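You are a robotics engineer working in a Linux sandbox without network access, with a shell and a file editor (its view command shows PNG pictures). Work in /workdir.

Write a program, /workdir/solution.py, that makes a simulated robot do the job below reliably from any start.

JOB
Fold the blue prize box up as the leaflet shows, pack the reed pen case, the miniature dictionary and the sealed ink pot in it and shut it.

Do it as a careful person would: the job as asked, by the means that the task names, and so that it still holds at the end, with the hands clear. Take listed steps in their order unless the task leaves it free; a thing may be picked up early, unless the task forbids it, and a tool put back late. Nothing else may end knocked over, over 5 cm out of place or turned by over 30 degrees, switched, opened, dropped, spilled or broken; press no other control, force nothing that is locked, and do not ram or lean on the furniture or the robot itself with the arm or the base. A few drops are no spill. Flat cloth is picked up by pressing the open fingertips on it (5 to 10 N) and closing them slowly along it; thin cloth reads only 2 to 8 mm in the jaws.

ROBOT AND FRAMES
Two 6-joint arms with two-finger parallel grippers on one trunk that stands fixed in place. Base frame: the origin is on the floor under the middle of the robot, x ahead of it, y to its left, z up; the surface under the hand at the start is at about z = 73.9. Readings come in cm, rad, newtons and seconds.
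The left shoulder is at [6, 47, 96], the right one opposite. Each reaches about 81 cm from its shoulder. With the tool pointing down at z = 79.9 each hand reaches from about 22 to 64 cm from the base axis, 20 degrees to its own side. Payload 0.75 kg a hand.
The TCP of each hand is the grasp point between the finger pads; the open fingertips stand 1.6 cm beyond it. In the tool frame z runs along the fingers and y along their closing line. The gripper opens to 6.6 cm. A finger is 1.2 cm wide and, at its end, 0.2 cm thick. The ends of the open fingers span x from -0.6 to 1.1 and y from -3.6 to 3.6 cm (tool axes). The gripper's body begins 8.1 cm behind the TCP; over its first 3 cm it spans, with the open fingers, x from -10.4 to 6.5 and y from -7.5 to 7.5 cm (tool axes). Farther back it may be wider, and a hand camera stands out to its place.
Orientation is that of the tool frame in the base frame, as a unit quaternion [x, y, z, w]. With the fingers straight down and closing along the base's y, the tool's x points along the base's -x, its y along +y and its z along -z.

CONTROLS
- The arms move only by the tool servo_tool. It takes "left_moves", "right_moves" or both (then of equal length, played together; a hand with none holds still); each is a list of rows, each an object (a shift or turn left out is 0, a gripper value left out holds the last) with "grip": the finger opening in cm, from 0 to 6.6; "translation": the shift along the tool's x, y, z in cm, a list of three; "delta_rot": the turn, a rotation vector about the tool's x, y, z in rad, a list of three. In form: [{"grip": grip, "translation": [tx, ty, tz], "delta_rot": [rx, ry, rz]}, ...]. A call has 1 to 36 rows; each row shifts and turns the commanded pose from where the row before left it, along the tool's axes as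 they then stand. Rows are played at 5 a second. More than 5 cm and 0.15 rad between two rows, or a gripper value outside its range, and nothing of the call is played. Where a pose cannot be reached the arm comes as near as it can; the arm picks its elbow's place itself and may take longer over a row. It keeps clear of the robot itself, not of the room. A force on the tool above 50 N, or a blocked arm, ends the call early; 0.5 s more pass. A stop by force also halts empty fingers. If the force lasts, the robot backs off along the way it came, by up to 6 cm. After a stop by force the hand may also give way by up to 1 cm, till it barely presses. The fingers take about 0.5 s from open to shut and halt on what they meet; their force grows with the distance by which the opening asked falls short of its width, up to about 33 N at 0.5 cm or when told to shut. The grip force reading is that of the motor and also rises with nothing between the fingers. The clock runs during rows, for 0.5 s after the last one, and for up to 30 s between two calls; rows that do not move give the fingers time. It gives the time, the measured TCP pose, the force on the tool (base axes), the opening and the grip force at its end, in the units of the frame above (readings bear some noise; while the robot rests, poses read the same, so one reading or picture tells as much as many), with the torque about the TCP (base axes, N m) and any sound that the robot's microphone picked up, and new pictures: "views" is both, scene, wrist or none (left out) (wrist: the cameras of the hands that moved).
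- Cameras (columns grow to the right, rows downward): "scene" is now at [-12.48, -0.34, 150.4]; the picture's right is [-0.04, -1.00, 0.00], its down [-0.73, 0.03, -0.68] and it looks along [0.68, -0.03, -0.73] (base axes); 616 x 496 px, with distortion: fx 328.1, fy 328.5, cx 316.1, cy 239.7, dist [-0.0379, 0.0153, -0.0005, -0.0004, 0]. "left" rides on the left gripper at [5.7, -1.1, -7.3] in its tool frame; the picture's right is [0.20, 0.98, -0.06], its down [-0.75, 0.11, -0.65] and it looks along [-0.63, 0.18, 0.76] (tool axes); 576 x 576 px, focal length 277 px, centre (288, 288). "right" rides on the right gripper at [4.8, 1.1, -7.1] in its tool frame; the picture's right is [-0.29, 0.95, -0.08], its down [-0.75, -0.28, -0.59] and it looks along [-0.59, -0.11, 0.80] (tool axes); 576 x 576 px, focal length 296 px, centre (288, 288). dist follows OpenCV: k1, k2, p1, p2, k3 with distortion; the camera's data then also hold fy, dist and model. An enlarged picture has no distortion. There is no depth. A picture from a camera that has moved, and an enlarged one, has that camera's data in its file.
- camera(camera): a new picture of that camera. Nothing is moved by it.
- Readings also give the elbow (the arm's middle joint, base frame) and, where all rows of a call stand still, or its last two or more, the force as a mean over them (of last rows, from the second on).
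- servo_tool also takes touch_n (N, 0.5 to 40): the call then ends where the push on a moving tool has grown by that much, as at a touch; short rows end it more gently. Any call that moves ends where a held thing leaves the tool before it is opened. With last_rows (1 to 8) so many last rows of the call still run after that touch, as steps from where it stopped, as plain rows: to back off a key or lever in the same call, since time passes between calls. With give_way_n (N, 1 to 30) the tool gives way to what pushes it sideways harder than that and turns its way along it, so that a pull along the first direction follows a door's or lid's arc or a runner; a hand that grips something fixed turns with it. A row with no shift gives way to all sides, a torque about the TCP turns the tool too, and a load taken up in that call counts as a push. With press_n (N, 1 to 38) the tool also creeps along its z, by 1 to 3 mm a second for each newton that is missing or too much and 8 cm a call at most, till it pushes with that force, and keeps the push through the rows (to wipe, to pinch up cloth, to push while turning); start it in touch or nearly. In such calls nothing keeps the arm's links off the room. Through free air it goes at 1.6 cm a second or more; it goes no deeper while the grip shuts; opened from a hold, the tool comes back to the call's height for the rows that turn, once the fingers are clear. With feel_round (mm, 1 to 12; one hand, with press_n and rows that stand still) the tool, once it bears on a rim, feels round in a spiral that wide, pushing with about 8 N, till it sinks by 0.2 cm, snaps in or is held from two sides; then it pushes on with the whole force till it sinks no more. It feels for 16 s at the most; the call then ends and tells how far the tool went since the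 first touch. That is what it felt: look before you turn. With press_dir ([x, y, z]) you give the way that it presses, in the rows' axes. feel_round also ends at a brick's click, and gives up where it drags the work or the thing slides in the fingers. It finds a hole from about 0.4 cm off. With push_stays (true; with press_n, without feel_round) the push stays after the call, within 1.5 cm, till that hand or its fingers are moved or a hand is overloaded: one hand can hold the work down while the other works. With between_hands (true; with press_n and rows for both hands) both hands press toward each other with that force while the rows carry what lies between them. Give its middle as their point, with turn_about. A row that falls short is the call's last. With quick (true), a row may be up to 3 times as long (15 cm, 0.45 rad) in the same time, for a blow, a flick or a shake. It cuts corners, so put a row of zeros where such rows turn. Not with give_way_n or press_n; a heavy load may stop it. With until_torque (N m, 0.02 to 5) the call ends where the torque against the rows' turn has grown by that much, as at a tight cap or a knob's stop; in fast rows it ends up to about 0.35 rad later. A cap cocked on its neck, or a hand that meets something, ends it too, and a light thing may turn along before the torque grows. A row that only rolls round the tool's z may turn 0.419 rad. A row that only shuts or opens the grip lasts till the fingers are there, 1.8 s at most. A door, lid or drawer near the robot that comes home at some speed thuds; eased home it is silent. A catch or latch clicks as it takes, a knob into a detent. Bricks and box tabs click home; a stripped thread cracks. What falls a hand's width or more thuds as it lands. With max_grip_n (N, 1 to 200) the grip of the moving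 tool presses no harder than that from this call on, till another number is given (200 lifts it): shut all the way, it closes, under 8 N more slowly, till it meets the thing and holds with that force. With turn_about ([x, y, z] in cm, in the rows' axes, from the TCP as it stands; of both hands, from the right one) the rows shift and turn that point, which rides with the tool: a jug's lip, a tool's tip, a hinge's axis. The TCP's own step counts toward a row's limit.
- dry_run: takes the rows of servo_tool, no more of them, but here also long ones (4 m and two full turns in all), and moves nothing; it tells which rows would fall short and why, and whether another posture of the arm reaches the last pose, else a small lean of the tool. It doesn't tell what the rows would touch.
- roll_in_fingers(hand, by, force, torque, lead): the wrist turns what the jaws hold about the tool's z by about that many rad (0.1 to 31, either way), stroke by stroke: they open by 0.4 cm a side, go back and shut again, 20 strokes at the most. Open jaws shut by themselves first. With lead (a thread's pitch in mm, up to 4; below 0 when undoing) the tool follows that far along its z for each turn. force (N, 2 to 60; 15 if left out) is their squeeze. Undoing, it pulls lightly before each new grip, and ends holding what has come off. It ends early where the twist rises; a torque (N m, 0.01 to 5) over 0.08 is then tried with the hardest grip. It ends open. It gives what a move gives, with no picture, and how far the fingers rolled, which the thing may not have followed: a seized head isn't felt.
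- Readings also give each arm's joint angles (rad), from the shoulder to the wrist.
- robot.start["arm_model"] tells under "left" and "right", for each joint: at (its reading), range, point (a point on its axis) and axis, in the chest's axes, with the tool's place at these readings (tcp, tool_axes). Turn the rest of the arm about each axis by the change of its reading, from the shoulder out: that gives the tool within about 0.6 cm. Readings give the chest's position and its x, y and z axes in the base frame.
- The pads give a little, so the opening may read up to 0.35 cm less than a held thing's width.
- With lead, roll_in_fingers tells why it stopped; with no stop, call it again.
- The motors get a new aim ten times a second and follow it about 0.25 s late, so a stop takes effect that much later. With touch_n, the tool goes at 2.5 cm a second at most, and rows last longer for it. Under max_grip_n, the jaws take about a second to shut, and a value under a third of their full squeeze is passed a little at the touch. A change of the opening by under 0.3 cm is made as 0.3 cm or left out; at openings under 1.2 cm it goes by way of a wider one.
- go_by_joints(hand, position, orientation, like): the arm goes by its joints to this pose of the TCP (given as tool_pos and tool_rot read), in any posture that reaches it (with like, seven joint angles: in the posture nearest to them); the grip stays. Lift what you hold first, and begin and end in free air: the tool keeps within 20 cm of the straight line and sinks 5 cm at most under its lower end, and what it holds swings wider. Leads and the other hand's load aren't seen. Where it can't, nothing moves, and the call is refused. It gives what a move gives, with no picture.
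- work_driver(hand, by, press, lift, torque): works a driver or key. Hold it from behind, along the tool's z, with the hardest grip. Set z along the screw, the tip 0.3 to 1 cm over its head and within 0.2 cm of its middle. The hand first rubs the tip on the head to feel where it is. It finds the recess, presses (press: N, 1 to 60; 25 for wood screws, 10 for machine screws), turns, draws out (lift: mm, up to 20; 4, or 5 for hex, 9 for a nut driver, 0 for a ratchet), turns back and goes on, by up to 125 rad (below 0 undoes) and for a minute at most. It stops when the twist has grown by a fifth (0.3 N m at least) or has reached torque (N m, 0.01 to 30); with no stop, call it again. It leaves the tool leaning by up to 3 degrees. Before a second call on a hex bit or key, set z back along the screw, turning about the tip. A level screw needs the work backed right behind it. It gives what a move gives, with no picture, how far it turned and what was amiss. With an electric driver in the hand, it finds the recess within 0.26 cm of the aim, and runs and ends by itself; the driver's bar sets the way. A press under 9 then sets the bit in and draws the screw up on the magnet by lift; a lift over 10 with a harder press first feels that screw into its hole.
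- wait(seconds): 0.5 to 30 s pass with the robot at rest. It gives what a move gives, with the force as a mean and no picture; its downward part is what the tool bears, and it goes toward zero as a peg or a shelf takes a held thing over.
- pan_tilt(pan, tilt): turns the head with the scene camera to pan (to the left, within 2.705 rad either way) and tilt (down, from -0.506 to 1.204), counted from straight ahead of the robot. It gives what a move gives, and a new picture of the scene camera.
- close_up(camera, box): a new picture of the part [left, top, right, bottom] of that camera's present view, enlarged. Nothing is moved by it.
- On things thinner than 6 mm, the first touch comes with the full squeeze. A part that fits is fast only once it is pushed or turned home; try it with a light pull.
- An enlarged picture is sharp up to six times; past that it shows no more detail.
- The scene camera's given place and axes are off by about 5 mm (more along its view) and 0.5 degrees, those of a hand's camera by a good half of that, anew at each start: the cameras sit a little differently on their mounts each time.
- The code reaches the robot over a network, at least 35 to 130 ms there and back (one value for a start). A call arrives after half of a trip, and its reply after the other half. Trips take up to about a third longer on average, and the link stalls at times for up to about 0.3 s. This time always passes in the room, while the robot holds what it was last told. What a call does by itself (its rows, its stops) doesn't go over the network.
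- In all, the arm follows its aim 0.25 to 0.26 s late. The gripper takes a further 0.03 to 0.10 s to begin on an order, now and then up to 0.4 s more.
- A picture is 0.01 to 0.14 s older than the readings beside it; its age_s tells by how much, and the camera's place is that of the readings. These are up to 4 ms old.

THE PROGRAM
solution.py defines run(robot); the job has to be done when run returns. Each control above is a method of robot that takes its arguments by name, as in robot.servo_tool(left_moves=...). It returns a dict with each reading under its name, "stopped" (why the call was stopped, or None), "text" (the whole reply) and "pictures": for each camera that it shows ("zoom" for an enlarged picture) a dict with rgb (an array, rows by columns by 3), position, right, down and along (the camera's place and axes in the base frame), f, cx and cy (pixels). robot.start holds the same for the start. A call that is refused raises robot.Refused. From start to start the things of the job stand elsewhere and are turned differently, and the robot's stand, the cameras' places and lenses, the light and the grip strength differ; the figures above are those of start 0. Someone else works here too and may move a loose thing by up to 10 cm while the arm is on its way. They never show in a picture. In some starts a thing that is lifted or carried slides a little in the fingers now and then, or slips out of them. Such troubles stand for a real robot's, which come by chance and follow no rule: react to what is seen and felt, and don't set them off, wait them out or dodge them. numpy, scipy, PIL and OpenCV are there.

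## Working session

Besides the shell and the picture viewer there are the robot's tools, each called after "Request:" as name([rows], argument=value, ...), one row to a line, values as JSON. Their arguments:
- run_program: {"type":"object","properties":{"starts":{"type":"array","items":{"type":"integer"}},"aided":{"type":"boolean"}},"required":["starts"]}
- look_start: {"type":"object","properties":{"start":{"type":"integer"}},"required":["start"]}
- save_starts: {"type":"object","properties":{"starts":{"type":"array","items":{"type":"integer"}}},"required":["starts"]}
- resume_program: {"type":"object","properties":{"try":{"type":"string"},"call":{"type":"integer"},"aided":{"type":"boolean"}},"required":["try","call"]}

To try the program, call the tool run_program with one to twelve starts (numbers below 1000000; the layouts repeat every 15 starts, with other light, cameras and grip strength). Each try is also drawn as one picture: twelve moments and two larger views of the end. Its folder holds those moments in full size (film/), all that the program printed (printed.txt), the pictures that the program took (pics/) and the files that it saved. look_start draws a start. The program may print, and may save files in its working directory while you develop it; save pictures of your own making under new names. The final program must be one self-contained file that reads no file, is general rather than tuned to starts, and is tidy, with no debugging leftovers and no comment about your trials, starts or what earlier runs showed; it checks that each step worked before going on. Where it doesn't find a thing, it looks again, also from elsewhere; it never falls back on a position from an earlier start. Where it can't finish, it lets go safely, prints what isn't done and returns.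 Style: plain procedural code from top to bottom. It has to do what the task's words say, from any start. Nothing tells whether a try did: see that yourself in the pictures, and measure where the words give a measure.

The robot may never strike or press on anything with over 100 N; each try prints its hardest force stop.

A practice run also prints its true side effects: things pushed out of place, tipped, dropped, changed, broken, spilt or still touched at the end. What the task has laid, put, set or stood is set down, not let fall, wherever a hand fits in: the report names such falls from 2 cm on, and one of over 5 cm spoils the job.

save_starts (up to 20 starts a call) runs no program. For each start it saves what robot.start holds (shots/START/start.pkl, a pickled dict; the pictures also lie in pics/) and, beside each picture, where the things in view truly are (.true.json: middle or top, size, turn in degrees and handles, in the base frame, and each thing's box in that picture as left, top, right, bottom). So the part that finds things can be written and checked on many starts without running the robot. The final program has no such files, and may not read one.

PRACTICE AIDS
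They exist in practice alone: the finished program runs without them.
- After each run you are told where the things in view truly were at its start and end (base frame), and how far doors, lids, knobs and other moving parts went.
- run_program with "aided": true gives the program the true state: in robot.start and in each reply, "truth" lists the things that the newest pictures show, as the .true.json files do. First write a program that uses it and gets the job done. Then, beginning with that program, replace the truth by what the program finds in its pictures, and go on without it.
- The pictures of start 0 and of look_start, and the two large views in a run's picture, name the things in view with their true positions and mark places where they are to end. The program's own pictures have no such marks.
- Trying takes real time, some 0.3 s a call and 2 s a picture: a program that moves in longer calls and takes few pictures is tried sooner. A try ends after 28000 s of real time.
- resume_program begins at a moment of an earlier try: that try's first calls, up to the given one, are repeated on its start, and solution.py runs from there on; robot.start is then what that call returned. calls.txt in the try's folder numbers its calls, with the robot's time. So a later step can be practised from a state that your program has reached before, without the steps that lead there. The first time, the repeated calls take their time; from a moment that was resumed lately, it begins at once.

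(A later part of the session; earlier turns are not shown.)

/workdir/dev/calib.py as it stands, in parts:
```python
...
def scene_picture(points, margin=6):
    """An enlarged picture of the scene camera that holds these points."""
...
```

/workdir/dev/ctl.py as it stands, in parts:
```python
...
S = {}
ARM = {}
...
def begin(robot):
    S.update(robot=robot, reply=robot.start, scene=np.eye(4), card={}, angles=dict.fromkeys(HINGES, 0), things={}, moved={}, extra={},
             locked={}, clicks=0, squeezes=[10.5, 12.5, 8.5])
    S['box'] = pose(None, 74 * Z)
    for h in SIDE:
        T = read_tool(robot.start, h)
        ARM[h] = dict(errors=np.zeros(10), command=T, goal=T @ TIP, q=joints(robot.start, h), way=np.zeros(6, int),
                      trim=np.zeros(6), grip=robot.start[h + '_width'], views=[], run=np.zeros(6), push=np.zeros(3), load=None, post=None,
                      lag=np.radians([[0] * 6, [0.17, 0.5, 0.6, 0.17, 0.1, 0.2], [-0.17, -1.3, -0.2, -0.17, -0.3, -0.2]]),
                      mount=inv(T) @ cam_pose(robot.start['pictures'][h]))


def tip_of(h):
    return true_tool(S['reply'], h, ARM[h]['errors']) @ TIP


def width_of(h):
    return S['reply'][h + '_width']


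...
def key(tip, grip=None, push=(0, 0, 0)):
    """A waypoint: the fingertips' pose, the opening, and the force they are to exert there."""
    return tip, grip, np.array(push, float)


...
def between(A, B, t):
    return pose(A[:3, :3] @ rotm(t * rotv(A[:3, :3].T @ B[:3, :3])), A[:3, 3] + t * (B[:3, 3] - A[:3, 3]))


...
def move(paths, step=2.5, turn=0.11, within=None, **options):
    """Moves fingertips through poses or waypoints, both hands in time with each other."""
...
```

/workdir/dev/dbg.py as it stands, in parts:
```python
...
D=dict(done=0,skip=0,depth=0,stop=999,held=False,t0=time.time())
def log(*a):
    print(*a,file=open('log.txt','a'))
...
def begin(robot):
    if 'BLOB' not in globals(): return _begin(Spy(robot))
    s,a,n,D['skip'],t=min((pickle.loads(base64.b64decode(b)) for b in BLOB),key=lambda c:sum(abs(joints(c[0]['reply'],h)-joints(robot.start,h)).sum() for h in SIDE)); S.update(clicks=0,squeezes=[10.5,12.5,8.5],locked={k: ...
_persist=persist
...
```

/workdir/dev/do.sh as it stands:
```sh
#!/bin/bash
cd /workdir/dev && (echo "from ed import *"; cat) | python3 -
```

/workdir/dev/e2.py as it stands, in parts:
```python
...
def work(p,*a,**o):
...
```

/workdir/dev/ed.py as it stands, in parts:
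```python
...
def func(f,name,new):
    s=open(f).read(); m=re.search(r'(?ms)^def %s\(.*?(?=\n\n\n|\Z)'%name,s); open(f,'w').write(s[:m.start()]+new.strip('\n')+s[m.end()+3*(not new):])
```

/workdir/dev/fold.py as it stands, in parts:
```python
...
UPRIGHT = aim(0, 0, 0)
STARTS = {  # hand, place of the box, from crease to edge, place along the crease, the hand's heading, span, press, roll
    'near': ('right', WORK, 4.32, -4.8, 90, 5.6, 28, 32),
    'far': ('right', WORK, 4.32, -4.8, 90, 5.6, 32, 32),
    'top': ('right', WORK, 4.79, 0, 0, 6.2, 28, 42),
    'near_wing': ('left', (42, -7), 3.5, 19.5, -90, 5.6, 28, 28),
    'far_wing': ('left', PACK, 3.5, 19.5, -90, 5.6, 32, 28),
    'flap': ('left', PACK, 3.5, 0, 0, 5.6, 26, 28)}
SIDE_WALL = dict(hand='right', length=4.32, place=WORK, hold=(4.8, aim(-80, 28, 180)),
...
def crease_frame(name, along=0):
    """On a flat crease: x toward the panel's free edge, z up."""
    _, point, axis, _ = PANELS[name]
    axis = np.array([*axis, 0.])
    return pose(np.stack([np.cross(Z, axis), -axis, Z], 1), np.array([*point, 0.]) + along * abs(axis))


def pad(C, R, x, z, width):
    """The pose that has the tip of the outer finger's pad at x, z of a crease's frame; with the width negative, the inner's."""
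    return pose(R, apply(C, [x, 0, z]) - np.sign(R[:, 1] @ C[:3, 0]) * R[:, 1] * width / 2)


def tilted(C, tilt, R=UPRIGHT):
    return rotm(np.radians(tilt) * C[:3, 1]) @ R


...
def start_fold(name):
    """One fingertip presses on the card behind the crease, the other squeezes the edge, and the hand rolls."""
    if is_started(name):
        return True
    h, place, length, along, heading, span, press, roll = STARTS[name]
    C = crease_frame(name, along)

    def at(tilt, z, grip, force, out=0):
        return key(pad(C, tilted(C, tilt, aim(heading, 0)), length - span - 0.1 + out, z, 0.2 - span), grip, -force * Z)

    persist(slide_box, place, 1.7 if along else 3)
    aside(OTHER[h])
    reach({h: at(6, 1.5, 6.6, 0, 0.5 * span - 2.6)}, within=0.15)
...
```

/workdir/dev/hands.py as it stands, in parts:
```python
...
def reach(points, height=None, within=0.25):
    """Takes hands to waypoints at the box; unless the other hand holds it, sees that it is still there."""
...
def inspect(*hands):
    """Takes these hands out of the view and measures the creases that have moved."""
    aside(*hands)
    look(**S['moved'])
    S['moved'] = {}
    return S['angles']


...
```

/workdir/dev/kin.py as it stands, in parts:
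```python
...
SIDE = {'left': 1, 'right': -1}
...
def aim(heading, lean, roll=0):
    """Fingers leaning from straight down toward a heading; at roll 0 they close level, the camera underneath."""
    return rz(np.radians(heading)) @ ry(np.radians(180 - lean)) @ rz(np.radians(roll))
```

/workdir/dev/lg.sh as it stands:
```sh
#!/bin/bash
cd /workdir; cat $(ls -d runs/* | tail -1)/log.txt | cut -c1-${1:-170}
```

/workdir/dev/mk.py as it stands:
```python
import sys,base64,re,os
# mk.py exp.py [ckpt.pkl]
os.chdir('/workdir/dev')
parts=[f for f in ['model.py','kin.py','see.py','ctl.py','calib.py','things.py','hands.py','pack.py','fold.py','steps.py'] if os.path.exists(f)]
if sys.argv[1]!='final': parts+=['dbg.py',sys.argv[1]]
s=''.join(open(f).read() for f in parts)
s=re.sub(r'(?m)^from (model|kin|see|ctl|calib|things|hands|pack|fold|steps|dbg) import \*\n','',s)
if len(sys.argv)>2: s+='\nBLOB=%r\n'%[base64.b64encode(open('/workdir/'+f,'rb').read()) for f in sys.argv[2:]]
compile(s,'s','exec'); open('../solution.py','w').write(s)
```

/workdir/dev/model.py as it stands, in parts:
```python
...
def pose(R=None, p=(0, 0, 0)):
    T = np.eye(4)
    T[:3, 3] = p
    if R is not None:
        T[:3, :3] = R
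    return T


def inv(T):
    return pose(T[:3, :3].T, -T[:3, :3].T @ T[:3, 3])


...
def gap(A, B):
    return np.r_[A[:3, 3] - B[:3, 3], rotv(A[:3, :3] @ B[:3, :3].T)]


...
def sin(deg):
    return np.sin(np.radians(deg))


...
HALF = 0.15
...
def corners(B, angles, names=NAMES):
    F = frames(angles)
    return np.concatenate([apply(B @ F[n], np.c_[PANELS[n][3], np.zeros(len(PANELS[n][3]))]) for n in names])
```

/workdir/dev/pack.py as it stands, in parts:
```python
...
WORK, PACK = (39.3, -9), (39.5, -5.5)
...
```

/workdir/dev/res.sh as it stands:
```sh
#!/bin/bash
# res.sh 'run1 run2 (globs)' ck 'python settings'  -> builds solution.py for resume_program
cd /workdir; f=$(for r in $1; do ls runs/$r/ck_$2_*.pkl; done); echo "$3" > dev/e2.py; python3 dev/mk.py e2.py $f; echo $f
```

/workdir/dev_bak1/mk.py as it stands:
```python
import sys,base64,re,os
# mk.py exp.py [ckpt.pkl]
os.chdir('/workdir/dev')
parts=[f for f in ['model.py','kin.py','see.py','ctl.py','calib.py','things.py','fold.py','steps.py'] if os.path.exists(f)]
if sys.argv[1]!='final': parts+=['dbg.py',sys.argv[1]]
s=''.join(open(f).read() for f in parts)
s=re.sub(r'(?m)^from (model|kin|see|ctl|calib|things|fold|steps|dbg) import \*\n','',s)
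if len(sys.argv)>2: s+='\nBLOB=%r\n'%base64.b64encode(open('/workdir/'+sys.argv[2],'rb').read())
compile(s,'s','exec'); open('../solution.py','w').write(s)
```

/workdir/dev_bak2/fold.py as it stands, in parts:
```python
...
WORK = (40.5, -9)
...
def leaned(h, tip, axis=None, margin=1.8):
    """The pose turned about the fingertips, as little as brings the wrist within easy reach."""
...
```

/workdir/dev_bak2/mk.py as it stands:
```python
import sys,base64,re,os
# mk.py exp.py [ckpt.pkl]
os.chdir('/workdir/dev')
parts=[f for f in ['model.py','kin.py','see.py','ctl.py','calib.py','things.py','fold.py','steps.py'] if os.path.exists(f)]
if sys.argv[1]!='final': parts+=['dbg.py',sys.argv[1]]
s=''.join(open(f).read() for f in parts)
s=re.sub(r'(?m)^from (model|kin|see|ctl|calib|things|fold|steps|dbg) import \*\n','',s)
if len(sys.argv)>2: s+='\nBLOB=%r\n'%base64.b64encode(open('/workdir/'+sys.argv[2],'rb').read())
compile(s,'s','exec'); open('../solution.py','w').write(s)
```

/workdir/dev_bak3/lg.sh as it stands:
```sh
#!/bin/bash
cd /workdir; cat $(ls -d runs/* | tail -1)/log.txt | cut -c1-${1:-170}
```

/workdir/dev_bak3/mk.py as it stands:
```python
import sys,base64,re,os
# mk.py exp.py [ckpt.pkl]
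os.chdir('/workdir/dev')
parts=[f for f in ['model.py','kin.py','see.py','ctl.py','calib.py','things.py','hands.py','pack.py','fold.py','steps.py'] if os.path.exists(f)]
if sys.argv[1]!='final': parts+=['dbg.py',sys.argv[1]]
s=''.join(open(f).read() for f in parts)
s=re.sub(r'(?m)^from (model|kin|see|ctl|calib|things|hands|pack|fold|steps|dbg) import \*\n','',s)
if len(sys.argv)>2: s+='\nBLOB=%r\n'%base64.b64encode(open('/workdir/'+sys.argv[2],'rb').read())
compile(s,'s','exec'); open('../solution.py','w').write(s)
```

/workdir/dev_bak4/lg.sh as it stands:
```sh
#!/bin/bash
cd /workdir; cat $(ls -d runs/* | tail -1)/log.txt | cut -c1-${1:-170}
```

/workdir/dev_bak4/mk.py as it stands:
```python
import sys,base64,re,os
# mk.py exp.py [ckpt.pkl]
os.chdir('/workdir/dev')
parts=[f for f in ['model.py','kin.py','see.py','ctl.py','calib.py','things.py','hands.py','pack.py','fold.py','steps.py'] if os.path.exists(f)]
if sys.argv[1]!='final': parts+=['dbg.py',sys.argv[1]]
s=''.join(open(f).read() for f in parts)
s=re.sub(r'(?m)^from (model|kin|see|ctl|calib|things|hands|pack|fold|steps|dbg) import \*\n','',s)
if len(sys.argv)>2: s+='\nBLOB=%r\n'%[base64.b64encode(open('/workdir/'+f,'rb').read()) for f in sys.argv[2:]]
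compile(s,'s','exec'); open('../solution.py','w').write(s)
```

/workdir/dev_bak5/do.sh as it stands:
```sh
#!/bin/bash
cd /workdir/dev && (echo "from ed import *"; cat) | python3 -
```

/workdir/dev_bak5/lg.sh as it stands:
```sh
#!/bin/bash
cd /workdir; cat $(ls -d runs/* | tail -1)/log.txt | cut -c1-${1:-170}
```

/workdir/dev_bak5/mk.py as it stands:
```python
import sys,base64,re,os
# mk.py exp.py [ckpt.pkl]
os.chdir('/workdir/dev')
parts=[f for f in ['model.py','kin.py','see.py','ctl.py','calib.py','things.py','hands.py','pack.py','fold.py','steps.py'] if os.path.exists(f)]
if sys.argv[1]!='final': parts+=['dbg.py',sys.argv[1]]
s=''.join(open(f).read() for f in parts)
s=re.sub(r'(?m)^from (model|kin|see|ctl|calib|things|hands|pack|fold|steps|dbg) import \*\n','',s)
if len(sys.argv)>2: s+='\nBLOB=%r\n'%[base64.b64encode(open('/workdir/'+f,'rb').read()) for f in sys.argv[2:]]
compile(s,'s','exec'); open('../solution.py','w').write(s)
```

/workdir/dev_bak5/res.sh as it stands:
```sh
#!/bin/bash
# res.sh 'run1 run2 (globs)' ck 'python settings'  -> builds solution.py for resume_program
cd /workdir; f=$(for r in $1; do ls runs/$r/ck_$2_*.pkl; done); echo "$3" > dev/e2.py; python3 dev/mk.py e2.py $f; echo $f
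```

```bash
cd /workdir && dev/do.sh <<'E'
sub('fold.py','''STARTS = {  # hand, place of the box, from crease to edge, place along the crease, the hand's heading, span, press, roll
    'near': ('right', WORK, 4.32, -4.8, 90, 5.6, 28, 32),
    'far': ('right', WORK, 4.32, -4.8, 90, 5.6, 32, 32),
    'top': ('right', WORK, 4.79, 0, 0, 6.2, 28, 42),
    'near_wing': ('left', (42, -7), 3.5, 19.5, -90, 5.6, 28, 28),
    'far_wing': ('left', PACK, 3.5, 19.5, -90, 5.6, 32, 28),
    'flap': ('left', PACK, 3.5, 0, 0, 5.6, 26, 28)}''','''STARTS = {  # hand, place of the box, from crease to edge, place along the crease, the hand's stance, span, press, roll
    'near': ('right', WORK, 4.32, -2, aim(90, 14, 180), 5.6, 28, 32),
    'far': ('right', WORK, 4.32, -2, aim(90, 14, 180), 5.6, 30, 32),
    'top': ('right', WORK, 4.79, 0, aim(0, -8), 6.2, 28, 42),
    'near_wing': ('left', (42, -7), 3.5, 18, aim(-90, 12, 180), 5.6, 28, 28),
    'far_wing': ('left', PACK, 3.5, 18, aim(-90, 12, 180), 5.6, 30, 28),
    'flap': ('left', PACK, 3.5, 0, aim(0, -8), 5.6, 26, 28)}''')
sub('fold.py','h, place, length, along, heading, span, press, roll = STARTS[name]','h, place, length, along, stance, span, press, roll = STARTS[name]')
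sub('fold.py','''        return key(pad(C, tilted(C, tilt, aim(heading, 0)), length - span - 0.1 + out, z, 0.2 - span), grip, -force * Z)''','''        return key(pad(C, tilted(C, tilt, stance), length - span - 0.1 + out, z + 0.1, 0.2 - span), grip, -force * Z)''')
sub('ctl.py','squeezes=[10.5, 12.5, 8.5]','squeezes=[10.5, 7.5, 13]')
E
sed -i 's/squeezes=\[10.5,12.5,8.5\]/squeezes=[10.5,7.5,13]/' dev/dbg.py
dev/res.sh "078_start66" 06 "D.update(steps=1,maxfail=1,chunk={7:1})"; sed -n '/== 7/,$p' runs/078_start66/log.txt | head -5
```

```text
runs/078_start66/ck_06_54.pkl
== 7 slide_box  #54 t66 real 65
   look #56 d0.0 s0.87 (41.2 -5.9 4.7)   
   look #61 d0.0 s0.86 (41.2 -5.9 4.7)   
   [62 80s] stopped in row 19 (left hand): the force on the tool passed its limit at 50 N (the readings are from after the
   ERROR slide_box  stopped in row 19 (left hand): the force on the tool passed its limit at 50 N (the readings are from after the stop); the commanded pose is now the measured one
```

Request:
resume_program(try="078_start66", call=54, aided=true)

```text
start 66: the program ran to its end; ended at 84 s after 22 calls; force stops 1, the hardest at 50 N; side effects: prize flap is still touched; picture: runs/086_start66/film.png
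truly, at the start (base frame, cm): blue prize box middle [40.3, -6.4, 74.6], turned 4.0 degrees; reed pen case middle [40.1, 31.8, 75.5], turned 10.0 degrees; blue prize box inside top [40.3, -6.2, 74.7], turned 4.0 degrees; miniature dictionary middle [50.1, -36.1, 75.8], turned -127.0 degrees; sealed ink pot middle [54.5, -25.7, 76.2], turned -128.0 degrees; blue prize box left front ear middle [30.2, -16.2, 74.6], turned to -0.0 degrees (shut 90.0, open 0.0); blue prize box left lid wing middle [29.4, 10.3, 74.6], turned to 0.0 degrees (shut 90.0, open 0.0); blue prize box inner wall middle [41.3, -20.1, 74.6], turned to 0.0 degrees (shut 90.0, open 0.0); blue prize box left back ear middle [29.0, 1.6, 74.6], turned to 0.0 degrees (shut 90.0, open 0.0); blue prize box wall top middle [41.1, -17.7, 74.6], turned to -0.0 degrees (shut 90.0, open 0.0); blue prize box front wall middle [40.9, -15.2, 74.6], turned to -0.0 degrees (shut 90.0, open 0.0); blue prize box lid middle [39.2, 10.7, 74.6], turned to -0.0 degrees (shut 90.0, open 0.0); blue prize box back wall middle [39.7, 2.4, 74.6], turned to -0.0 degrees (shut 90.0, open 0.0); blue prize box left side middle [29.6, -7.1, 74.6], turned to 0.0 degrees (shut 90.0, open 0.0); blue prize box lid flap middle [38.6, 18.5, 74.6], turned to 0.0 degrees (shut 90.0, open 0.0); blue prize box right front ear middle [51.7, -14.7, 74.6], turned to -0.0 degrees (shut 90.0, open 0.0)
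truly, at the end (base frame, cm): blue prize box middle [40.2, -6.7, 74.6], turned 4.0 degrees; reed pen case middle [40.1, 31.8, 75.5], turned 10.0 degrees; blue prize box inside top [40.2, -6.5, 74.7], turned 4.0 degrees; miniature dictionary middle [50.1, -36.1, 75.8], turned -127.0 degrees; sealed ink pot middle [55.2, -33.1, 76.2], turned -129.0 degrees; blue prize box lid flap middle [38.6, 18.2, 74.6], turned to -0.0 degrees (shut 90.0, open 0.0); blue prize box inner wall middle [41.0, -20.4, 74.6], turned to 0.0 degrees (shut 90.0, open 0.0); blue prize box wall top middle [40.9, -18.0, 74.6], turned to 0.0 degrees (shut 90.0, open 0.0); blue prize box front wall middle [40.7, -15.5, 74.6], turned to -0.0 degrees (shut 90.0, open 0.0); blue prize box lid middle [39.1, 10.4, 74.6], turned to 0.0 degrees (shut 90.0, open 0.0); blue prize box left front ear middle [30.0, -16.4, 74.6], turned to 0.0 degrees (shut 90.0, open 0.0); blue prize box right lid wing middle [48.9, 11.3, 74.6], turned to 0.0 degrees (shut 90.0, open 0.0); blue prize box left lid wing middle [29.3, 10.1, 74.6], turned to 0.0 degrees (shut 90.0, open 0.0); blue prize box right front ear middle [51.5, -15.0, 74.6], turned to 0.0 degrees (shut 90.0, open 0.0); blue prize box back wall middle [39.6, 2.1, 74.6], turned to 0.0 degrees (shut 90.0, open 0.0); blue prize box left side middle [29.4, -7.4, 74.6], turned to 0.0 degrees (shut 90.0, open 0.0)
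truly, parts that move: blue prize box left front ear turns from 90 (shut) to 0 (open) degrees: -0 at the start, -0 to -0 on the way, 0 at the end; blue prize box left lid wing turns from 90 (shut) to 0 (open) degrees: 0 at the start, 0 to 0 on the way, 0 at the end; blue prize box inner wall turns from 90 (shut) to 0 (open) degrees: 0 at the start, 0 to 0 on the way, 0 at the end; blue prize box left back ear turns from 90 (shut) to 0 (open) degrees: 0 at the start, 0 to 0 on the way, 0 at the end; blue prize box wall top turns from 90 (shut) to 0 (open) degrees: -0 at the start, -0 to -0 on the way, 0 at the end; blue prize box front wall turns from 90 (shut) to 0 (open) degrees: -0 at the start, -0 to -0 on the way, -0 at the end; blue prize box lid turns from 90 (shut) to 0 (open) degrees: -0 at the start, -0 to -0 on the way, 0 at the end; blue prize box back wall turns from 90 (shut) to 0 (open) degrees: -0 at the start, -0 to -0 on the way, 0 at the end
```

```bash
cd /workdir && dev/lg.sh
```

```text
== 7 slide_box  #54 t66 real 29
   look #56 d0.0 s0.87 (41.2 -5.9 4.7)   
    right goal [  0.   -13.5    1.72] at [ -0.04 -13.47   1.65] push [0. 0. 0.] F [1.3, 0.5, 3.1] w 6.6 0.0
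    left goal [ 0.   24.52  1.72] at [-0.05 24.4   1.77] push [0. 0. 0.] F [1.4, -1.4, 3.5] w 6.6 0.1
   row 1/1 #59  [40.3, -6.4] 4.0 
   look #60 d0.0 s0.86 (41.2 -5.9 4.7)   
    left goal [ 0.   24.52  0.82] at [-0.11 24.51  0.75] push [0. 0. 0.] F [0.6, -0.2, 2.6] w 6.6 0.0
    right goal [  0.   -13.5    0.82] at [ -0.04 -13.5    0.78] push [0. 0. 0.] F [0.8, 0.7, 2.5] w 6.6 0.0
   row 1/12 #62  [40.3, -6.4] 4.0 
    left goal [ 0.   24.52  0.37] at [-0.26 24.47  0.39] push [ 0.  0. -5.] F [-0.5, -0.1, 10.8] w 6.6 0.1
    right goal [  0.   -13.5    0.37] at [ -0.1  -13.55   0.43] push [ 0.  0. -5.] F [-1.3, -2.8, 14.2] w 6.6 0.1
   row 2/12 #64  [40.3, -6.4] 4.0 
    left goal [ 0.   23.52  0.37] at [-0.13 24.45  0.34] push [ 0.  0. -5.] F [-11.7, 16.7, 18.3] w 6.6 0.2
    right goal [  0.   -12.5    0.37] at [ -0.04 -13.57   0.36] push [ 0.  0. -5.] F [-7.0, -11.9, 14.5] w 6.6 0.0
   row 3/12 #66  [40.3, -6.4] 4.0 
    left goal [ 0.   23.52  0.37] at [ 0.05 23.31  0.63] push [ 0.3 -4.  -5. ] F [-2.7, 7.8, -1.4] w 6.6 0.0
    right goal [  0.   -12.5    0.37] at [  0.08 -12.74   0.46] push [-0.3  4.  -5. ] F [-1.8, -8.4, -1.4] w 6.6 0.3
   row 4/12 #68  [40.4, -6.6] 4.0 
    left goal [-0.06 22.79  0.37] at [ 0.08 23.28  0.39] push [ 0.3 -4.  -5. ] F [-9.2, 16.5, 13.2] w 6.6 0.1
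    right goal [ -0.8  -13.23   0.37] at [ -0.59 -12.86   0.43] push [-0.3  4.  -5. ] F [8.0, 3.6, -1.2] w 6.6 0.1
   row 5/12 #70  [40.2, -6.7] 4.0 
    left goal [-0.13 22.04  0.37] at [ 0.09 23.26  0.34] push [ 0.3 -4.  -5. ] F [-12.1, 23.6, 19.5] w 6.6 0.0
    right goal [ -1.61 -13.95   0.37] at [ -1.52 -13.28   0.4 ] push [-0.3  4.  -5. ] F [7.3, 5.5, -1.9] w 6.57 0.0
   row 6/12 #72  [40.2, -6.7] 4.0 
    left goal [-0.19 21.29  0.37] at [ 0.1  23.26  0.31] push [ 0.3 -4.  -5. ] F [-17.7, 33.1, 26.2] w 6.6 0.6
    right goal [ -2.41 -14.66   0.37] at [ -2.35 -14.04   0.39] push [-0.3  4.  -5. ] F [7.3, 4.5, -1.8] w 6.6 0.0
   row 7/12 #74  [40.2, -6.7] 4.0 
   [75 84s] stopped in row 3 (left hand): the force on the tool passed its limit at 50 N (the readings are from after the 
   ERROR slide_box  stopped in row 3 (left hand): the force on the tool passed its limit at 50 N (the readings are from after the stop); the commanded pose is now the mea
    left goal [ 0.07 23.29  0.3 ] at [ 0.07 23.29  0.3 ] push [0. 0. 0.] F [0.6, -0.4, 8.0] w 6.6 0.0
    right goal [ -2.9  -14.55   0.47] at [ -2.9  -14.55   0.47] push [0. 0. 0.] F [-4.4, -3.1, 0.6] w 6.6 0.0
   failed #76  [40.2, -6.7] 4.0 
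```

```bash
cd /workdir; grep -c "FAILED slide_box" runs/068_start*/log.txt | grep -v ":0"; ls runs/068_start{47,49,53,54}/ck_06*; sed -n '/^def slide_blank/,/^def wall_grip/p' dev_bak5/fold.py; cat > dev/e4.py <<'E'
def bench_slide():
    sgn=-1
    for lean,grip,force in ((18,0,7),(29,0,7),(34,0,7),(39,0,7),(34,3,7),(39,3,7),(39,6.6,4),(25,3,7)):
        def at(u,z,f=0): return key(pose(aim(90,lean,180),(u,1,z+.8*sin(lean)-.15)),grip,-f*Z)
        reach({'right':at(0,1.5)},within=.4); B=S['box'].copy()
        work({'right':[at(0,.6),at(0,.25,force),at(0,.25,force)]},.6); a=tip_of('right')
        work({'right':[at(3*sgn,.25,force)]},.6); b=tip_of('right'); F=S['reply']['right_wrist_force']
        move({'right':[key(b),key(pose(None,2*Z)@b)]},.6)
        inspect(*SIDE); log('BENCH',lean,grip,force,'z %.2f'%(a[2,3]-B[2,3]),'tip',gap(b,a)[:2].round(1),'box',gap(S['box'],B)[:2].round(1),F); sgn=-sgn
    raise SystemExit
def slide_blank(t): bench_slide()
E
```

```text
runs/068_start45/log.txt:6
runs/068_start47/log.txt:1
runs/068_start49/log.txt:6
runs/068_start53/log.txt:6
runs/068_start57/log.txt:1
runs/068_start47/ck_06_66.pkl
runs/068_start49/ck_06_53.pkl
runs/068_start53/ck_06_74.pkl
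def slide_blank(target):
    """Slides the blank under two fingertips."""
    def tips(B, z, force=0):
        return {h: key(inv(S['box']) @ leaned(h, B @ pose(aim(-90 * s, 18, -90 * s), (0, 8 + 9.5 * s, z))), 0, -force * Z)
                for h, s in SIDE.items()}

    reach(tips(S['box'], 1.5), within=0.4)
    B = S['box']
    keys = [tips(B, 0.6), tips(B, 0.25, 9)] + [tips(between(B, target, t), 0.25, 9) for t in np.linspace(0.2, 1, 5)]
    work({h: [k[h] for k in keys] for h in SIDE}, 0.6)
    move({h: [key(pose(None, gap(arm['goal'], tip_of(h))[:3] * [1, 1, 0]) @ arm['goal'], push=arm['push'])] for h, arm in ARM.items()}, 0.3)
    work({h: [tips(target, 0.35)[h], tips(target, 2)[h]] for h in SIDE}, 0.6)
    S['box'] = target


def wall_grip(grip, B=np.eye(4), force=0, z=2.8):ls: cannot access 'runs/068_start54/ck_06*': No such file or directory
```

```bash
cd /workdir && python3 dev/mk.py e4.py runs/068_start{49,53,45}/ck_06_*.pkl runs/078_start66/ck_06*
```

```text
(no output)
```

Request:
resume_program(try="068_start49", call=53, aided=true)

```text
start 49: the program ran to its end; ended at 170 s after 72 calls; force stops 0; side effects: none; picture: runs/087_start49/film.png
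truly, at the start (base frame, cm): blue prize box middle [43.6, -11.6, 74.1], turned 26.0 degrees; reed pen case middle [57.6, 34.8, 75.0], turned 16.0 degrees; blue prize box inside top [43.5, -11.5, 74.2], turned 26.0 degrees; miniature dictionary middle [52.2, -32.3, 75.3], turned -94.0 degrees; sealed ink pot middle [42.1, -37.6, 75.4], turned -116.0 degrees; blue prize box inner wall middle [49.6, -24.0, 74.1], turned to 0.0 degrees (shut 90.0, open 0.0); blue prize box wall top middle [48.5, -21.8, 74.1], turned to -0.0 degrees (shut 90.0, open 0.0); blue prize box left front ear middle [37.8, -24.5, 74.1], turned to -0.0 degrees (shut 90.0, open 0.0); blue prize box front wall middle [47.4, -19.6, 74.1], turned to -0.0 degrees (shut 90.0, open 0.0); blue prize box left lid wing middle [27.2, -0.2, 74.1], turned to 0.0 degrees (shut 90.0, open 0.0); blue prize box lid middle [36.2, 3.8, 74.1], turned to -0.0 degrees (shut 90.0, open 0.0); blue prize box lid flap middle [32.7, 10.8, 74.1], turned to 0.0 degrees (shut 90.0, open 0.0); blue prize box left back ear middle [30.1, -8.5, 74.1], turned to 0.0 degrees (shut 90.0, open 0.0); blue prize box back wall middle [39.8, -3.7, 74.1], turned to -0.0 degrees (shut 90.0, open 0.0); blue prize box left side middle [33.9, -16.4, 74.1], turned to 0.0 degrees (shut 90.0, open 0.0); blue prize box right front ear middle [57.3, -15.1, 74.1], turned to -0.0 degrees (shut 90.0, open 0.0)
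truly, at the end (base frame, cm): blue prize box middle [43.3, -12.1, 74.1], turned 25.0 degrees; reed pen case middle [57.6, 34.8, 75.0], turned 16.0 degrees; blue prize box inside top [43.2, -11.9, 74.2], turned 25.0 degrees; miniature dictionary middle [53.0, -36.2, 75.3], turned -90.0 degrees; sealed ink pot middle [42.1, -37.6, 75.4], turned -116.0 degrees; blue prize box inner wall middle [49.0, -24.6, 74.1], turned to -0.0 degrees (shut 90.0, open 0.0); blue prize box wall top middle [48.0, -22.3, 74.1], turned to -0.0 degrees (shut 90.0, open 0.0); blue prize box front wall middle [47.0, -20.1, 74.1], turned to 0.0 degrees (shut 90.0, open 0.0); blue prize box left front ear middle [37.2, -24.8, 74.1], turned to 0.0 degrees (shut 90.0, open 0.0); blue prize box right front ear middle [56.8, -15.7, 74.1], turned to 0.0 degrees (shut 90.0, open 0.0); blue prize box left side middle [33.4, -16.6, 74.1], turned to 0.0 degrees (shut 90.0, open 0.0); blue prize box right side middle [53.1, -7.5, 74.1], turned to 0.0 degrees (shut 90.0, open 0.0); blue prize box back wall middle [39.6, -4.1, 74.1], turned to 0.0 degrees (shut 90.0, open 0.0); blue prize box left back ear middle [29.8, -8.6, 74.1], turned to 0.0 degrees (shut 90.0, open 0.0); blue prize box right back ear middle [49.4, 0.4, 74.1], turned to 0.0 degrees (shut 90.0, open 0.0); leaflet middle [81.0, -15.4, 87.2], turned -76.0 degrees
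truly, parts that move: blue prize box inner wall turns from 90 (shut) to 0 (open) degrees: 0 at the start, 0 to 0 on the way, -0 at the end; blue prize box wall top turns from 90 (shut) to 0 (open) degrees: -0 at the start, -0 to -0 on the way, -0 at the end; blue prize box left front ear turns from 90 (shut) to 0 (open) degrees: -0 at the start, -0 to -0 on the way, 0 at the end; blue prize box front wall turns from 90 (shut) to 0 (open) degrees: -0 at the start, -0 to -0 on the way, 0 at the end; blue prize box left lid wing turns from 90 (shut) to 0 (open) degrees: 0 at the start, 0 to 0 on the way, 0 at the end; blue prize box lid turns from 90 (shut) to 0 (open) degrees: -0 at the start, -0 to -0 on the way, -0 at the end; blue prize box lid flap turns from 90 (shut) to 0 (open) degrees: 0 at the start, 0 to 0 on the way, 0 at the end; blue prize box left back ear turns from 90 (shut) to 0 (open) degrees: 0 at the start, 0 to 0 on the way, 0 at the end
```

```bash
cd /workdir && dev/lg.sh | grep -E 'BENCH|CHECK|stopped'
```

```text
BENCH 18 0 7 z 0.23 tip [-2.4 -1.2] box [-0.5 -0.2] [8.1, 4.7, 4.0]
BENCH 29 0 7 z 0.33 tip [2.4 1.2] box [0.2 0.1] [-10.5, -5.5, 13.2]
   CHECK 76 {'right low': -0.1}
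BENCH 34 0 7 z 0.37 tip [-2.3 -1.3] box [-0.4 -0.2] [8.2, 3.6, 1.5]
   CHECK 83 {'right low': -0.3}
   CHECK 85 {'right low': -1.6}
BENCH 39 0 7 z 0.41 tip [2.5 1.2] box [0.6 0.2] [-10.5, -4.0, 10.6]
   CHECK 94 {'right low': -0.1}
BENCH 34 3 7 z 0.38 tip [-2.5 -1.2] box [-0.3 -0.2] [6.7, 4.4, -0.2]
   CHECK 101 {'right low': -0.3}
   CHECK 103 {'right low': -1.6}
BENCH 39 3 7 z 0.41 tip [2.7 1.2] box [0.4 0.1] [-9.8, -5.6, 12.2]
   CHECK 110 {'right low': -0.3}
   CHECK 112 {'right low': -1.6}
BENCH 39 6.6 4 z 0.43 tip [-2.4 -1.2] box [-0.4 -0.2] [7.4, 3.2, -1.8]
BENCH 25 3 7 z 0.29 tip [2.5 1.3] box [ 0. -0.] [-10.5, -4.7, 12.8]
```

```bash
cd /workdir; dev/do.sh <<'E'
func('fold.py','slide_blank','''def slide_blank(target):
    """At each end of the blank one fingertip rides on the card, which keeps the other on its edge and off the table."""
    def hooks(share, out, z, down=0, inward=0):
        B, keys = between(S['box'], target, share), {}
        for h, name, length in (('right', 'inner', 4.12), ('left', 'flap', 3.53)):
            C = crease_frame(name)
            tip = leaned(h, B @ pad(C, tilted(C, 6), length + out, z, 1.8), B[:3, 1])
            keys[h] = key(inv(S['box']) @ tip, 1.8, -down * Z - inward * SIDE[h] * Y)
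        return keys

    reach(hooks(0, 0.8, 1.4), within=0.25)
    way = [hooks(0, 0.8, 0.5), hooks(0, 0.8, HALF, 7), hooks(0, 0, HALF, 7, 3)]
    way += [hooks(share, 0, HALF, 7, 6) for share in (0, 0.25, 0.5, 0.75, 1, 1)]
    way += [hooks(1, 0, HALF, 7), hooks(1, 0.5, HALF, 2), hooks(1, 0.8, 2)]
    work({h: [keys[h] for keys in way] for h in SIDE}, 0.5)
    S['box'] = target
''')
E
grep -n "^def apart" -A4 dev/*.py | head; dev/res.sh "078_start66 078_start70 078_start61 068_start49 068_start53 068_start45" 06 "D.update(steps=4,maxfail=4,trace=lambda s:s==7 and ARM['left']['push'].any())"
```

```text
dev/calib.py:53:def apart(A, B):
dev/calib.py-54-    """How far two poses on the table differ, counting a turn at 12 cm from the middle."""
dev/calib.py-55-    return np.linalg.norm(gap(A, B) * [1, 1, 0, 0, 0, 12])
dev/calib.py-56-
dev/calib.py-57-
runs/078_start66/ck_06_54.pkl runs/078_start70/ck_06_83.pkl runs/078_start61/ck_06_50.pkl runs/068_start49/ck_06_53.pkl runs/068_start53/ck_06_74.pkl runs/068_start45/ck_06_80.pkl
```

Request:
resume_program(try="068_start49", call=53, aided=true)

```text
start 49: the program ran to its end; ended at 281 s after 133 calls; force stops 0; side effects: none; picture: runs/088_start49/film.png
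truly, at the start (base frame, cm): blue prize box middle [43.6, -11.6, 74.1], turned 26.0 degrees; reed pen case middle [57.6, 34.8, 75.0], turned 16.0 degrees; blue prize box inside top [43.5, -11.5, 74.2], turned 26.0 degrees; miniature dictionary middle [52.2, -32.3, 75.3], turned -94.0 degrees; sealed ink pot middle [42.1, -37.6, 75.4], turned -116.0 degrees; blue prize box inner wall middle [49.6, -24.0, 74.1], turned to 0.0 degrees (shut 90.0, open 0.0); blue prize box wall top middle [48.5, -21.8, 74.1], turned to -0.0 degrees (shut 90.0, open 0.0); blue prize box left front ear middle [37.8, -24.5, 74.1], turned to -0.0 degrees (shut 90.0, open 0.0); blue prize box front wall middle [47.4, -19.6, 74.1], turned to -0.0 degrees (shut 90.0, open 0.0); blue prize box left lid wing middle [27.2, -0.2, 74.1], turned to 0.0 degrees (shut 90.0, open 0.0); blue prize box lid middle [36.2, 3.8, 74.1], turned to -0.0 degrees (shut 90.0, open 0.0); blue prize box lid flap middle [32.7, 10.8, 74.1], turned to 0.0 degrees (shut 90.0, open 0.0); blue prize box left back ear middle [30.1, -8.5, 74.1], turned to 0.0 degrees (shut 90.0, open 0.0); blue prize box back wall middle [39.8, -3.7, 74.1], turned to -0.0 degrees (shut 90.0, open 0.0); blue prize box left side middle [33.9, -16.4, 74.1], turned to 0.0 degrees (shut 90.0, open 0.0); blue prize box right front ear middle [57.3, -15.1, 74.1], turned to -0.0 degrees (shut 90.0, open 0.0)
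truly, at the end (base frame, cm): blue prize box middle [38.2, -9.7, 74.1], turned -1.0 degrees; blue prize box inside top [38.2, -9.5, 74.2], turned -1.0 degrees; miniature dictionary middle [53.0, -36.2, 75.3], turned -90.0 degrees; sealed ink pot middle [42.1, -37.6, 75.4], turned -116.0 degrees; blue prize box lid flap middle [38.7, 15.3, 74.1], turned to 0.0 degrees (shut 90.0, open 0.0); blue prize box inner wall middle [37.9, -23.4, 74.1], turned to 0.0 degrees (shut 90.0, open 0.0); blue prize box wall top middle [38.0, -21.0, 74.1], turned to -0.0 degrees (shut 90.0, open 0.0); blue prize box front wall middle [38.0, -18.5, 74.1], turned to 0.1 degrees (shut 90.0, open 0.0); blue prize box lid middle [38.6, 7.4, 74.1], turned to -0.0 degrees (shut 90.0, open 0.0); blue prize box left lid wing middle [28.8, 7.9, 74.1], turned to -0.0 degrees (shut 90.0, open 0.0); blue prize box left front ear middle [27.3, -18.5, 74.4], turned to -0.0 degrees (shut 90.0, open 0.0); blue prize box right lid wing middle [48.4, 7.5, 74.1], turned to 0.0 degrees (shut 90.0, open 0.0); blue prize box right front ear middle [48.8, -18.9, 74.1], turned to 0.0 degrees (shut 90.0, open 0.0); blue prize box back wall middle [38.4, -0.9, 74.1], turned to 0.0 degrees (shut 90.0, open 0.0); blue prize box left back ear middle [27.6, -0.7, 74.4], turned to 0.0 degrees (shut 90.0, open 0.0); blue prize box left side middle [27.4, -9.5, 74.4], turned to 9.0 degrees (shut 90.0, open 0.0)
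truly, parts that move: blue prize box inner wall turns from 90 (shut) to 0 (open) degrees: 0 at the start, 0 to 0 on the way, 0 at the end; blue prize box wall top turns from 90 (shut) to 0 (open) degrees: -0 at the start, -0 to -0 on the way, -0 at the end; blue prize box left front ear turns from 90 (shut) to 0 (open) degrees: -0 at the start, -0 to -0 on the way, -0 at the end; blue prize box front wall turns from 90 (shut) to 0 (open) degrees: -0 at the start, -0 to 0.1 on the way, 0.1 at the end; blue prize box left lid wing turns from 90 (shut) to 0 (open) degrees: 0 at the start, 0 to 0 on the way, -0 at the end; blue prize box lid turns from 90 (shut) to 0 (open) degrees: -0 at the start, -0 to -0 on the way, -0 at the end; blue prize box lid flap turns from 90 (shut) to 0 (open) degrees: 0 at the start, -0.1 to 0 on the way, 0 at the end; blue prize box left back ear turns from 90 (shut) to 0 (open) degrees: 0 at the start, 0 to 0 on the way, 0 at the end
failed slide_box  62
failed start_fold far 136
failed start_fold far 154
failed start_fold far 185
```

```bash
cd /workdir && dev/lg.sh | cut -c1-170
```

```text
== 7 slide_box  #53 t74 real 0
   CHECK 54 {'right far': -1.1}
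   look #55 d0.0 s0.81 (43.2 -11.4 25.7)   
   look #58 d0.0 s0.80 (43.2 -11.4 25.7)   
   look #62 d2.5 s0.82 (38.5 -8.5 11.1)   
   FAILED slide_box 
== 7 slide_box  #62 t92 real 16
   look #64 d0.0 s0.83 (38.5 -8.5 11.1)   
   look #68 d0.0 s0.80 (38.5 -8.5 11.1)   
   look #71 d0.7 s0.77 (39.1 -9.3 2.8)   
== 8 calibrate  #71 t109 real 29
   look #73 d0.0 s0.77 (39.1 -9.3 2.8)   
   look #100 d0.0 s0.77 (39.1 -9.3 2.8)   
== 9 start_fold near #100 t155 real 59
   look #102 d0.0 s0.84 (39.1 -9.3 2.8)   
   look #105 d0.0 s0.80 (39.1 -9.3 2.8)   
   look #117 d0.3 s0.81 (39.4 -9.2 2.7) near=9  
== 10 start_fold far #117 t182 real 77
   look #119 d0.0 s0.78 (39.4 -9.2 2.7)   
   look #124 d0.0 s0.80 (39.4 -9.2 2.7)   
   look #136 d1.0 s0.75 (38.4 -9.4 1.1)   
   FAILED start_fold far
== 10 start_fold far #136 t209 real 98
   look #138 d0.0 s0.80 (38.4 -9.4 1.1)   
   look #143 d0.0 s0.79 (38.4 -9.4 1.1)   
   look #154 d1.3 s0.76 (37.3 -9.5 -1.5)   
   FAILED start_fold far
== 10 start_fold far #154 t236 real 118
   look #156 d0.0 s0.74 (37.3 -9.5 -1.5)   
   look #161 d0.0 s0.71 (37.3 -9.5 -1.5)   
   look #164 d0.7 s0.74 (38.6 -9.3 0.3)   
   look #166 d0.0 s0.76 (38.6 -9.3 0.3)   
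   look #172 d0.0 s0.75 (38.6 -9.3 0.3)   
   look #185 d0.9 s0.74 (37.8 -9.4 -1.3)   
   FAILED start_fold far
   failed #186  [38.2, -9.7] -1.0 
```

```bash
cd /workdir && cat > dev/e5.py <<'E'
D.update(steps=1,maxfail=2,held=True)
_w3=work
def work(p,*a,**o):
    if o.get('max_grip_n') and len(p['right'])>2:
        for k in p['right']: work({'right':[k]},*a,**o)
        return
    _w3(p,*a,**o)
    if ARM['right']['push'].any():
        h='right'; B=inv(S['box']); T=B@tip_of(h); G=B@ARM[h]['goal']; r=S['reply']
        tilt=lambda T:np.degrees(np.arcsin(T[2,1]))*-np.sign(T[0,1]*T[0,3])
        scene_picture(corners(S['box'],S['angles']),14); t=S['robot'].truth
        log(o.get('max_grip_n'),'tilt %.1f/%.1f'%(tilt(G),tilt(T)),'e',T[:3,3]-G[:3,3],'F',r[h+'_wrist_force'],'M',r[h+'_ft_torque'][1],'w',width_of(h),r[h+'_grasp_force'],'a',t['far' if T[0,3]>0 else 'near']['now'],t['floor']['centre'][:2])
E
python3 dev/mk.py e5.py runs/088_start49/ck_0[89]_*.pkl
```

```text
(no output)
```

Request:
resume_program(try="088_start49", call=117, aided=true)

```text
start 49: the program ran to its end; ended at 239 s after 60 calls; force stops 0; side effects: none; picture: runs/089_start49/film.png
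truly, at the start (base frame, cm): blue prize box middle [43.6, -11.6, 74.1], turned 26.0 degrees; reed pen case middle [57.6, 34.8, 75.0], turned 16.0 degrees; blue prize box inside top [43.5, -11.5, 74.2], turned 26.0 degrees; miniature dictionary middle [52.2, -32.3, 75.3], turned -94.0 degrees; sealed ink pot middle [42.1, -37.6, 75.4], turned -116.0 degrees; blue prize box inner wall middle [49.6, -24.0, 74.1], turned to 0.0 degrees (shut 90.0, open 0.0); blue prize box wall top middle [48.5, -21.8, 74.1], turned to -0.0 degrees (shut 90.0, open 0.0); blue prize box left front ear middle [37.8, -24.5, 74.1], turned to -0.0 degrees (shut 90.0, open 0.0); blue prize box front wall middle [47.4, -19.6, 74.1], turned to -0.0 degrees (shut 90.0, open 0.0); blue prize box left lid wing middle [27.2, -0.2, 74.1], turned to 0.0 degrees (shut 90.0, open 0.0); blue prize box lid middle [36.2, 3.8, 74.1], turned to -0.0 degrees (shut 90.0, open 0.0); blue prize box lid flap middle [32.7, 10.8, 74.1], turned to 0.0 degrees (shut 90.0, open 0.0); blue prize box left back ear middle [30.1, -8.5, 74.1], turned to 0.0 degrees (shut 90.0, open 0.0); blue prize box back wall middle [39.8, -3.7, 74.1], turned to -0.0 degrees (shut 90.0, open 0.0); blue prize box left side middle [33.9, -16.4, 74.1], turned to 0.0 degrees (shut 90.0, open 0.0); blue prize box right front ear middle [57.3, -15.1, 74.1], turned to -0.0 degrees (shut 90.0, open 0.0)
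truly, at the end (base frame, cm): blue prize box middle [38.1, -9.7, 74.1], turned 0.0 degrees; reed pen case middle [57.6, 34.8, 75.0], turned 16.0 degrees; blue prize box inside top [38.1, -9.5, 74.2], turned 0.0 degrees; miniature dictionary middle [53.0, -36.2, 75.3], turned -90.0 degrees; sealed ink pot middle [42.1, -37.6, 75.4], turned -116.0 degrees; blue prize box inner wall middle [38.1, -23.5, 74.1], turned to 0.0 degrees (shut 90.0, open 0.0); blue prize box wall top middle [38.1, -21.0, 74.1], turned to -0.0 degrees (shut 90.0, open 0.0); blue prize box front wall middle [38.1, -18.5, 74.1], turned to 0.1 degrees (shut 90.0, open 0.0); blue prize box left front ear middle [27.3, -18.8, 74.4], turned to -0.0 degrees (shut 90.0, open 0.0); blue prize box right front ear middle [48.9, -18.7, 74.1], turned to 0.0 degrees (shut 90.0, open 0.0); blue prize box left side middle [27.3, -9.7, 74.4], turned to 9.0 degrees (shut 90.0, open 0.0); blue prize box right side middle [48.9, -9.7, 74.1], turned to 0.9 degrees (shut 90.0, open 0.0); blue prize box back wall middle [38.0, -0.9, 74.1], turned to 0.0 degrees (shut 90.0, open 0.0); blue prize box left back ear middle [27.3, -1.0, 74.4], turned to 0.0 degrees (shut 90.0, open 0.0); blue prize box right back ear middle [48.8, -0.9, 74.1], turned to 0.0 degrees (shut 90.0, open 0.0); blue prize box lid flap middle [38.0, 15.3, 74.1], turned to -0.1 degrees (shut 90.0, open 0.0)
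truly, parts that move: blue prize box inner wall turns from 90 (shut) to 0 (open) degrees: 0 at the start, 0 to 0 on the way, 0 at the end; blue prize box wall top turns from 90 (shut) to 0 (open) degrees: -0 at the start, -0 to -0 on the way, -0 at the end; blue prize box left front ear turns from 90 (shut) to 0 (open) degrees: -0 at the start, -0 to -0 on the way, -0 at the end; blue prize box front wall turns from 90 (shut) to 0 (open) degrees: -0 at the start, -0 to 0.1 on the way, 0.1 at the end; blue prize box left lid wing turns from 90 (shut) to 0 (open) degrees: 0 at the start, 0 to 0 on the way, -0 at the end; blue prize box lid turns from 90 (shut) to 0 (open) degrees: -0 at the start, -0 to -0 on the way, 0 at the end; blue prize box lid flap turns from 90 (shut) to 0 (open) degrees: 0 at the start, -0.1 to 0 on the way, -0.1 at the end; blue prize box left back ear turns from 90 (shut) to 0 (open) degrees: 0 at the start, 0 to 0 on the way, 0 at the end
failed start_fold far 149
failed start_fold far 176
```

```bash
cd /workdir && dev/lg.sh | cut -c1-170 | awk '!/ w [23]\./'
```

```text
== 10 start_fold far #117 t182 real 67
   look #119 d0.0 s0.79 (39.4 -9.2 2.7) near=9  
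   look #123 d0.0 s0.80 (39.4 -9.2 2.7)   
None tilt 6.0/5.6 e [-0.09 -0.26 -0.08] F [9.6, 7.2, 33.3] M -1.29 w 5.65 2.9 a -0.0 [39.5, -9.4]
None tilt 5.0/4.6 e [-0.13 -0.27 -0.05] F [13.4, 8.3, 18.2] M -0.48 w 5.67 2.8 a -0.0 [39.5, -9.4]
None tilt 4.0/3.6 e [-0.13 -0.25 -0.08] F [13.3, 9.2, 17.4] M -0.43 w 5.67 3.0 a -0.0 [39.5, -9.4]
None tilt 3.0/2.8 e [-0.16 -0.28 -0.07] F [14.5, 9.7, 18.8] M -0.36 w 5.7 3.0 a 0.0 [39.5, -9.4]
None tilt 2.0/2.5 e [-0.39 -0.56 -0.14] F [11.2, 6.2, 20.2] M 0.03 w 5.58 0.1 a 0.0 [39.2, -9.5]
None tilt 1.0/1.9 e [-0.41 -0.6  -0.15] F [13.2, 8.7, 19.9] M 0.67 w 5.58 0.1 a 0.4 [39.2, -9.5]
10.5 tilt 1.0/1.9 e [-0.43 -0.62 -0.15] F [7.8, 3.7, 20.5] M 0.51 w 5.55 10.2 a 0.4 [39.2, -9.6]
10.5 tilt -4.0/-2.8 e [-0.59 -0.74 -0.21] F [10.8, 7.3, 18.0] M 0.44 w 5.38 8.6 a 5.4 [39.0, -9.6]
   look #149 d0.9 s0.75 (38.5 -9.4 1.6)   
   FAILED start_fold far
== 10 start_fold far #149 t211 real 96
   look #151 d0.0 s0.75 (38.5 -9.4 1.6)   
   look #156 d0.0 s0.77 (38.5 -9.4 1.6)   
None tilt 6.0/5.6 e [ 0.08  0.01 -0.1 ] F [16.7, 11.3, 27.2] M -0.95 w 5.7 3.5 a 0.3 [38.8, -9.6]
None tilt 5.0/5.2 e [-0.29 -0.46 -0.08] F [7.4, 3.6, 19.7] M -0.38 w 5.58 0.1 a 0.3 [38.4, -9.7]
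None tilt 4.0/4.1 e [-0.29 -0.49 -0.08] F [6.4, 4.2, 20.3] M -0.42 w 5.58 0.0 a 0.3 [38.4, -9.7]
None tilt 3.0/3.4 e [-0.31 -0.53 -0.07] F [6.5, 4.2, 21.0] M -0.41 w 5.58 0.0 a 0.3 [38.4, -9.7]
None tilt 2.0/2.7 e [-0.33 -0.57 -0.14] F [8.0, 4.8, 20.3] M 0.06 w 5.58 0.0 a 0.3 [38.4, -9.7]
None tilt 1.0/1.9 e [-0.34 -0.63 -0.17] F [10.2, 6.0, 19.5] M 0.76 w 5.55 0.0 a 0.3 [38.4, -9.7]
12.5 tilt 1.0/1.5 e [-0.21 -0.65 -0.11] F [9.4, 5.3, 18.8] M 0.57 w 5.17 11.8 a 0.9 [38.4, -9.7]
   look #176 d0.9 s0.74 (37.7 -9.5 0.1)   
   FAILED start_fold far
   failed #177  [38.1, -9.7] 0.0 
```

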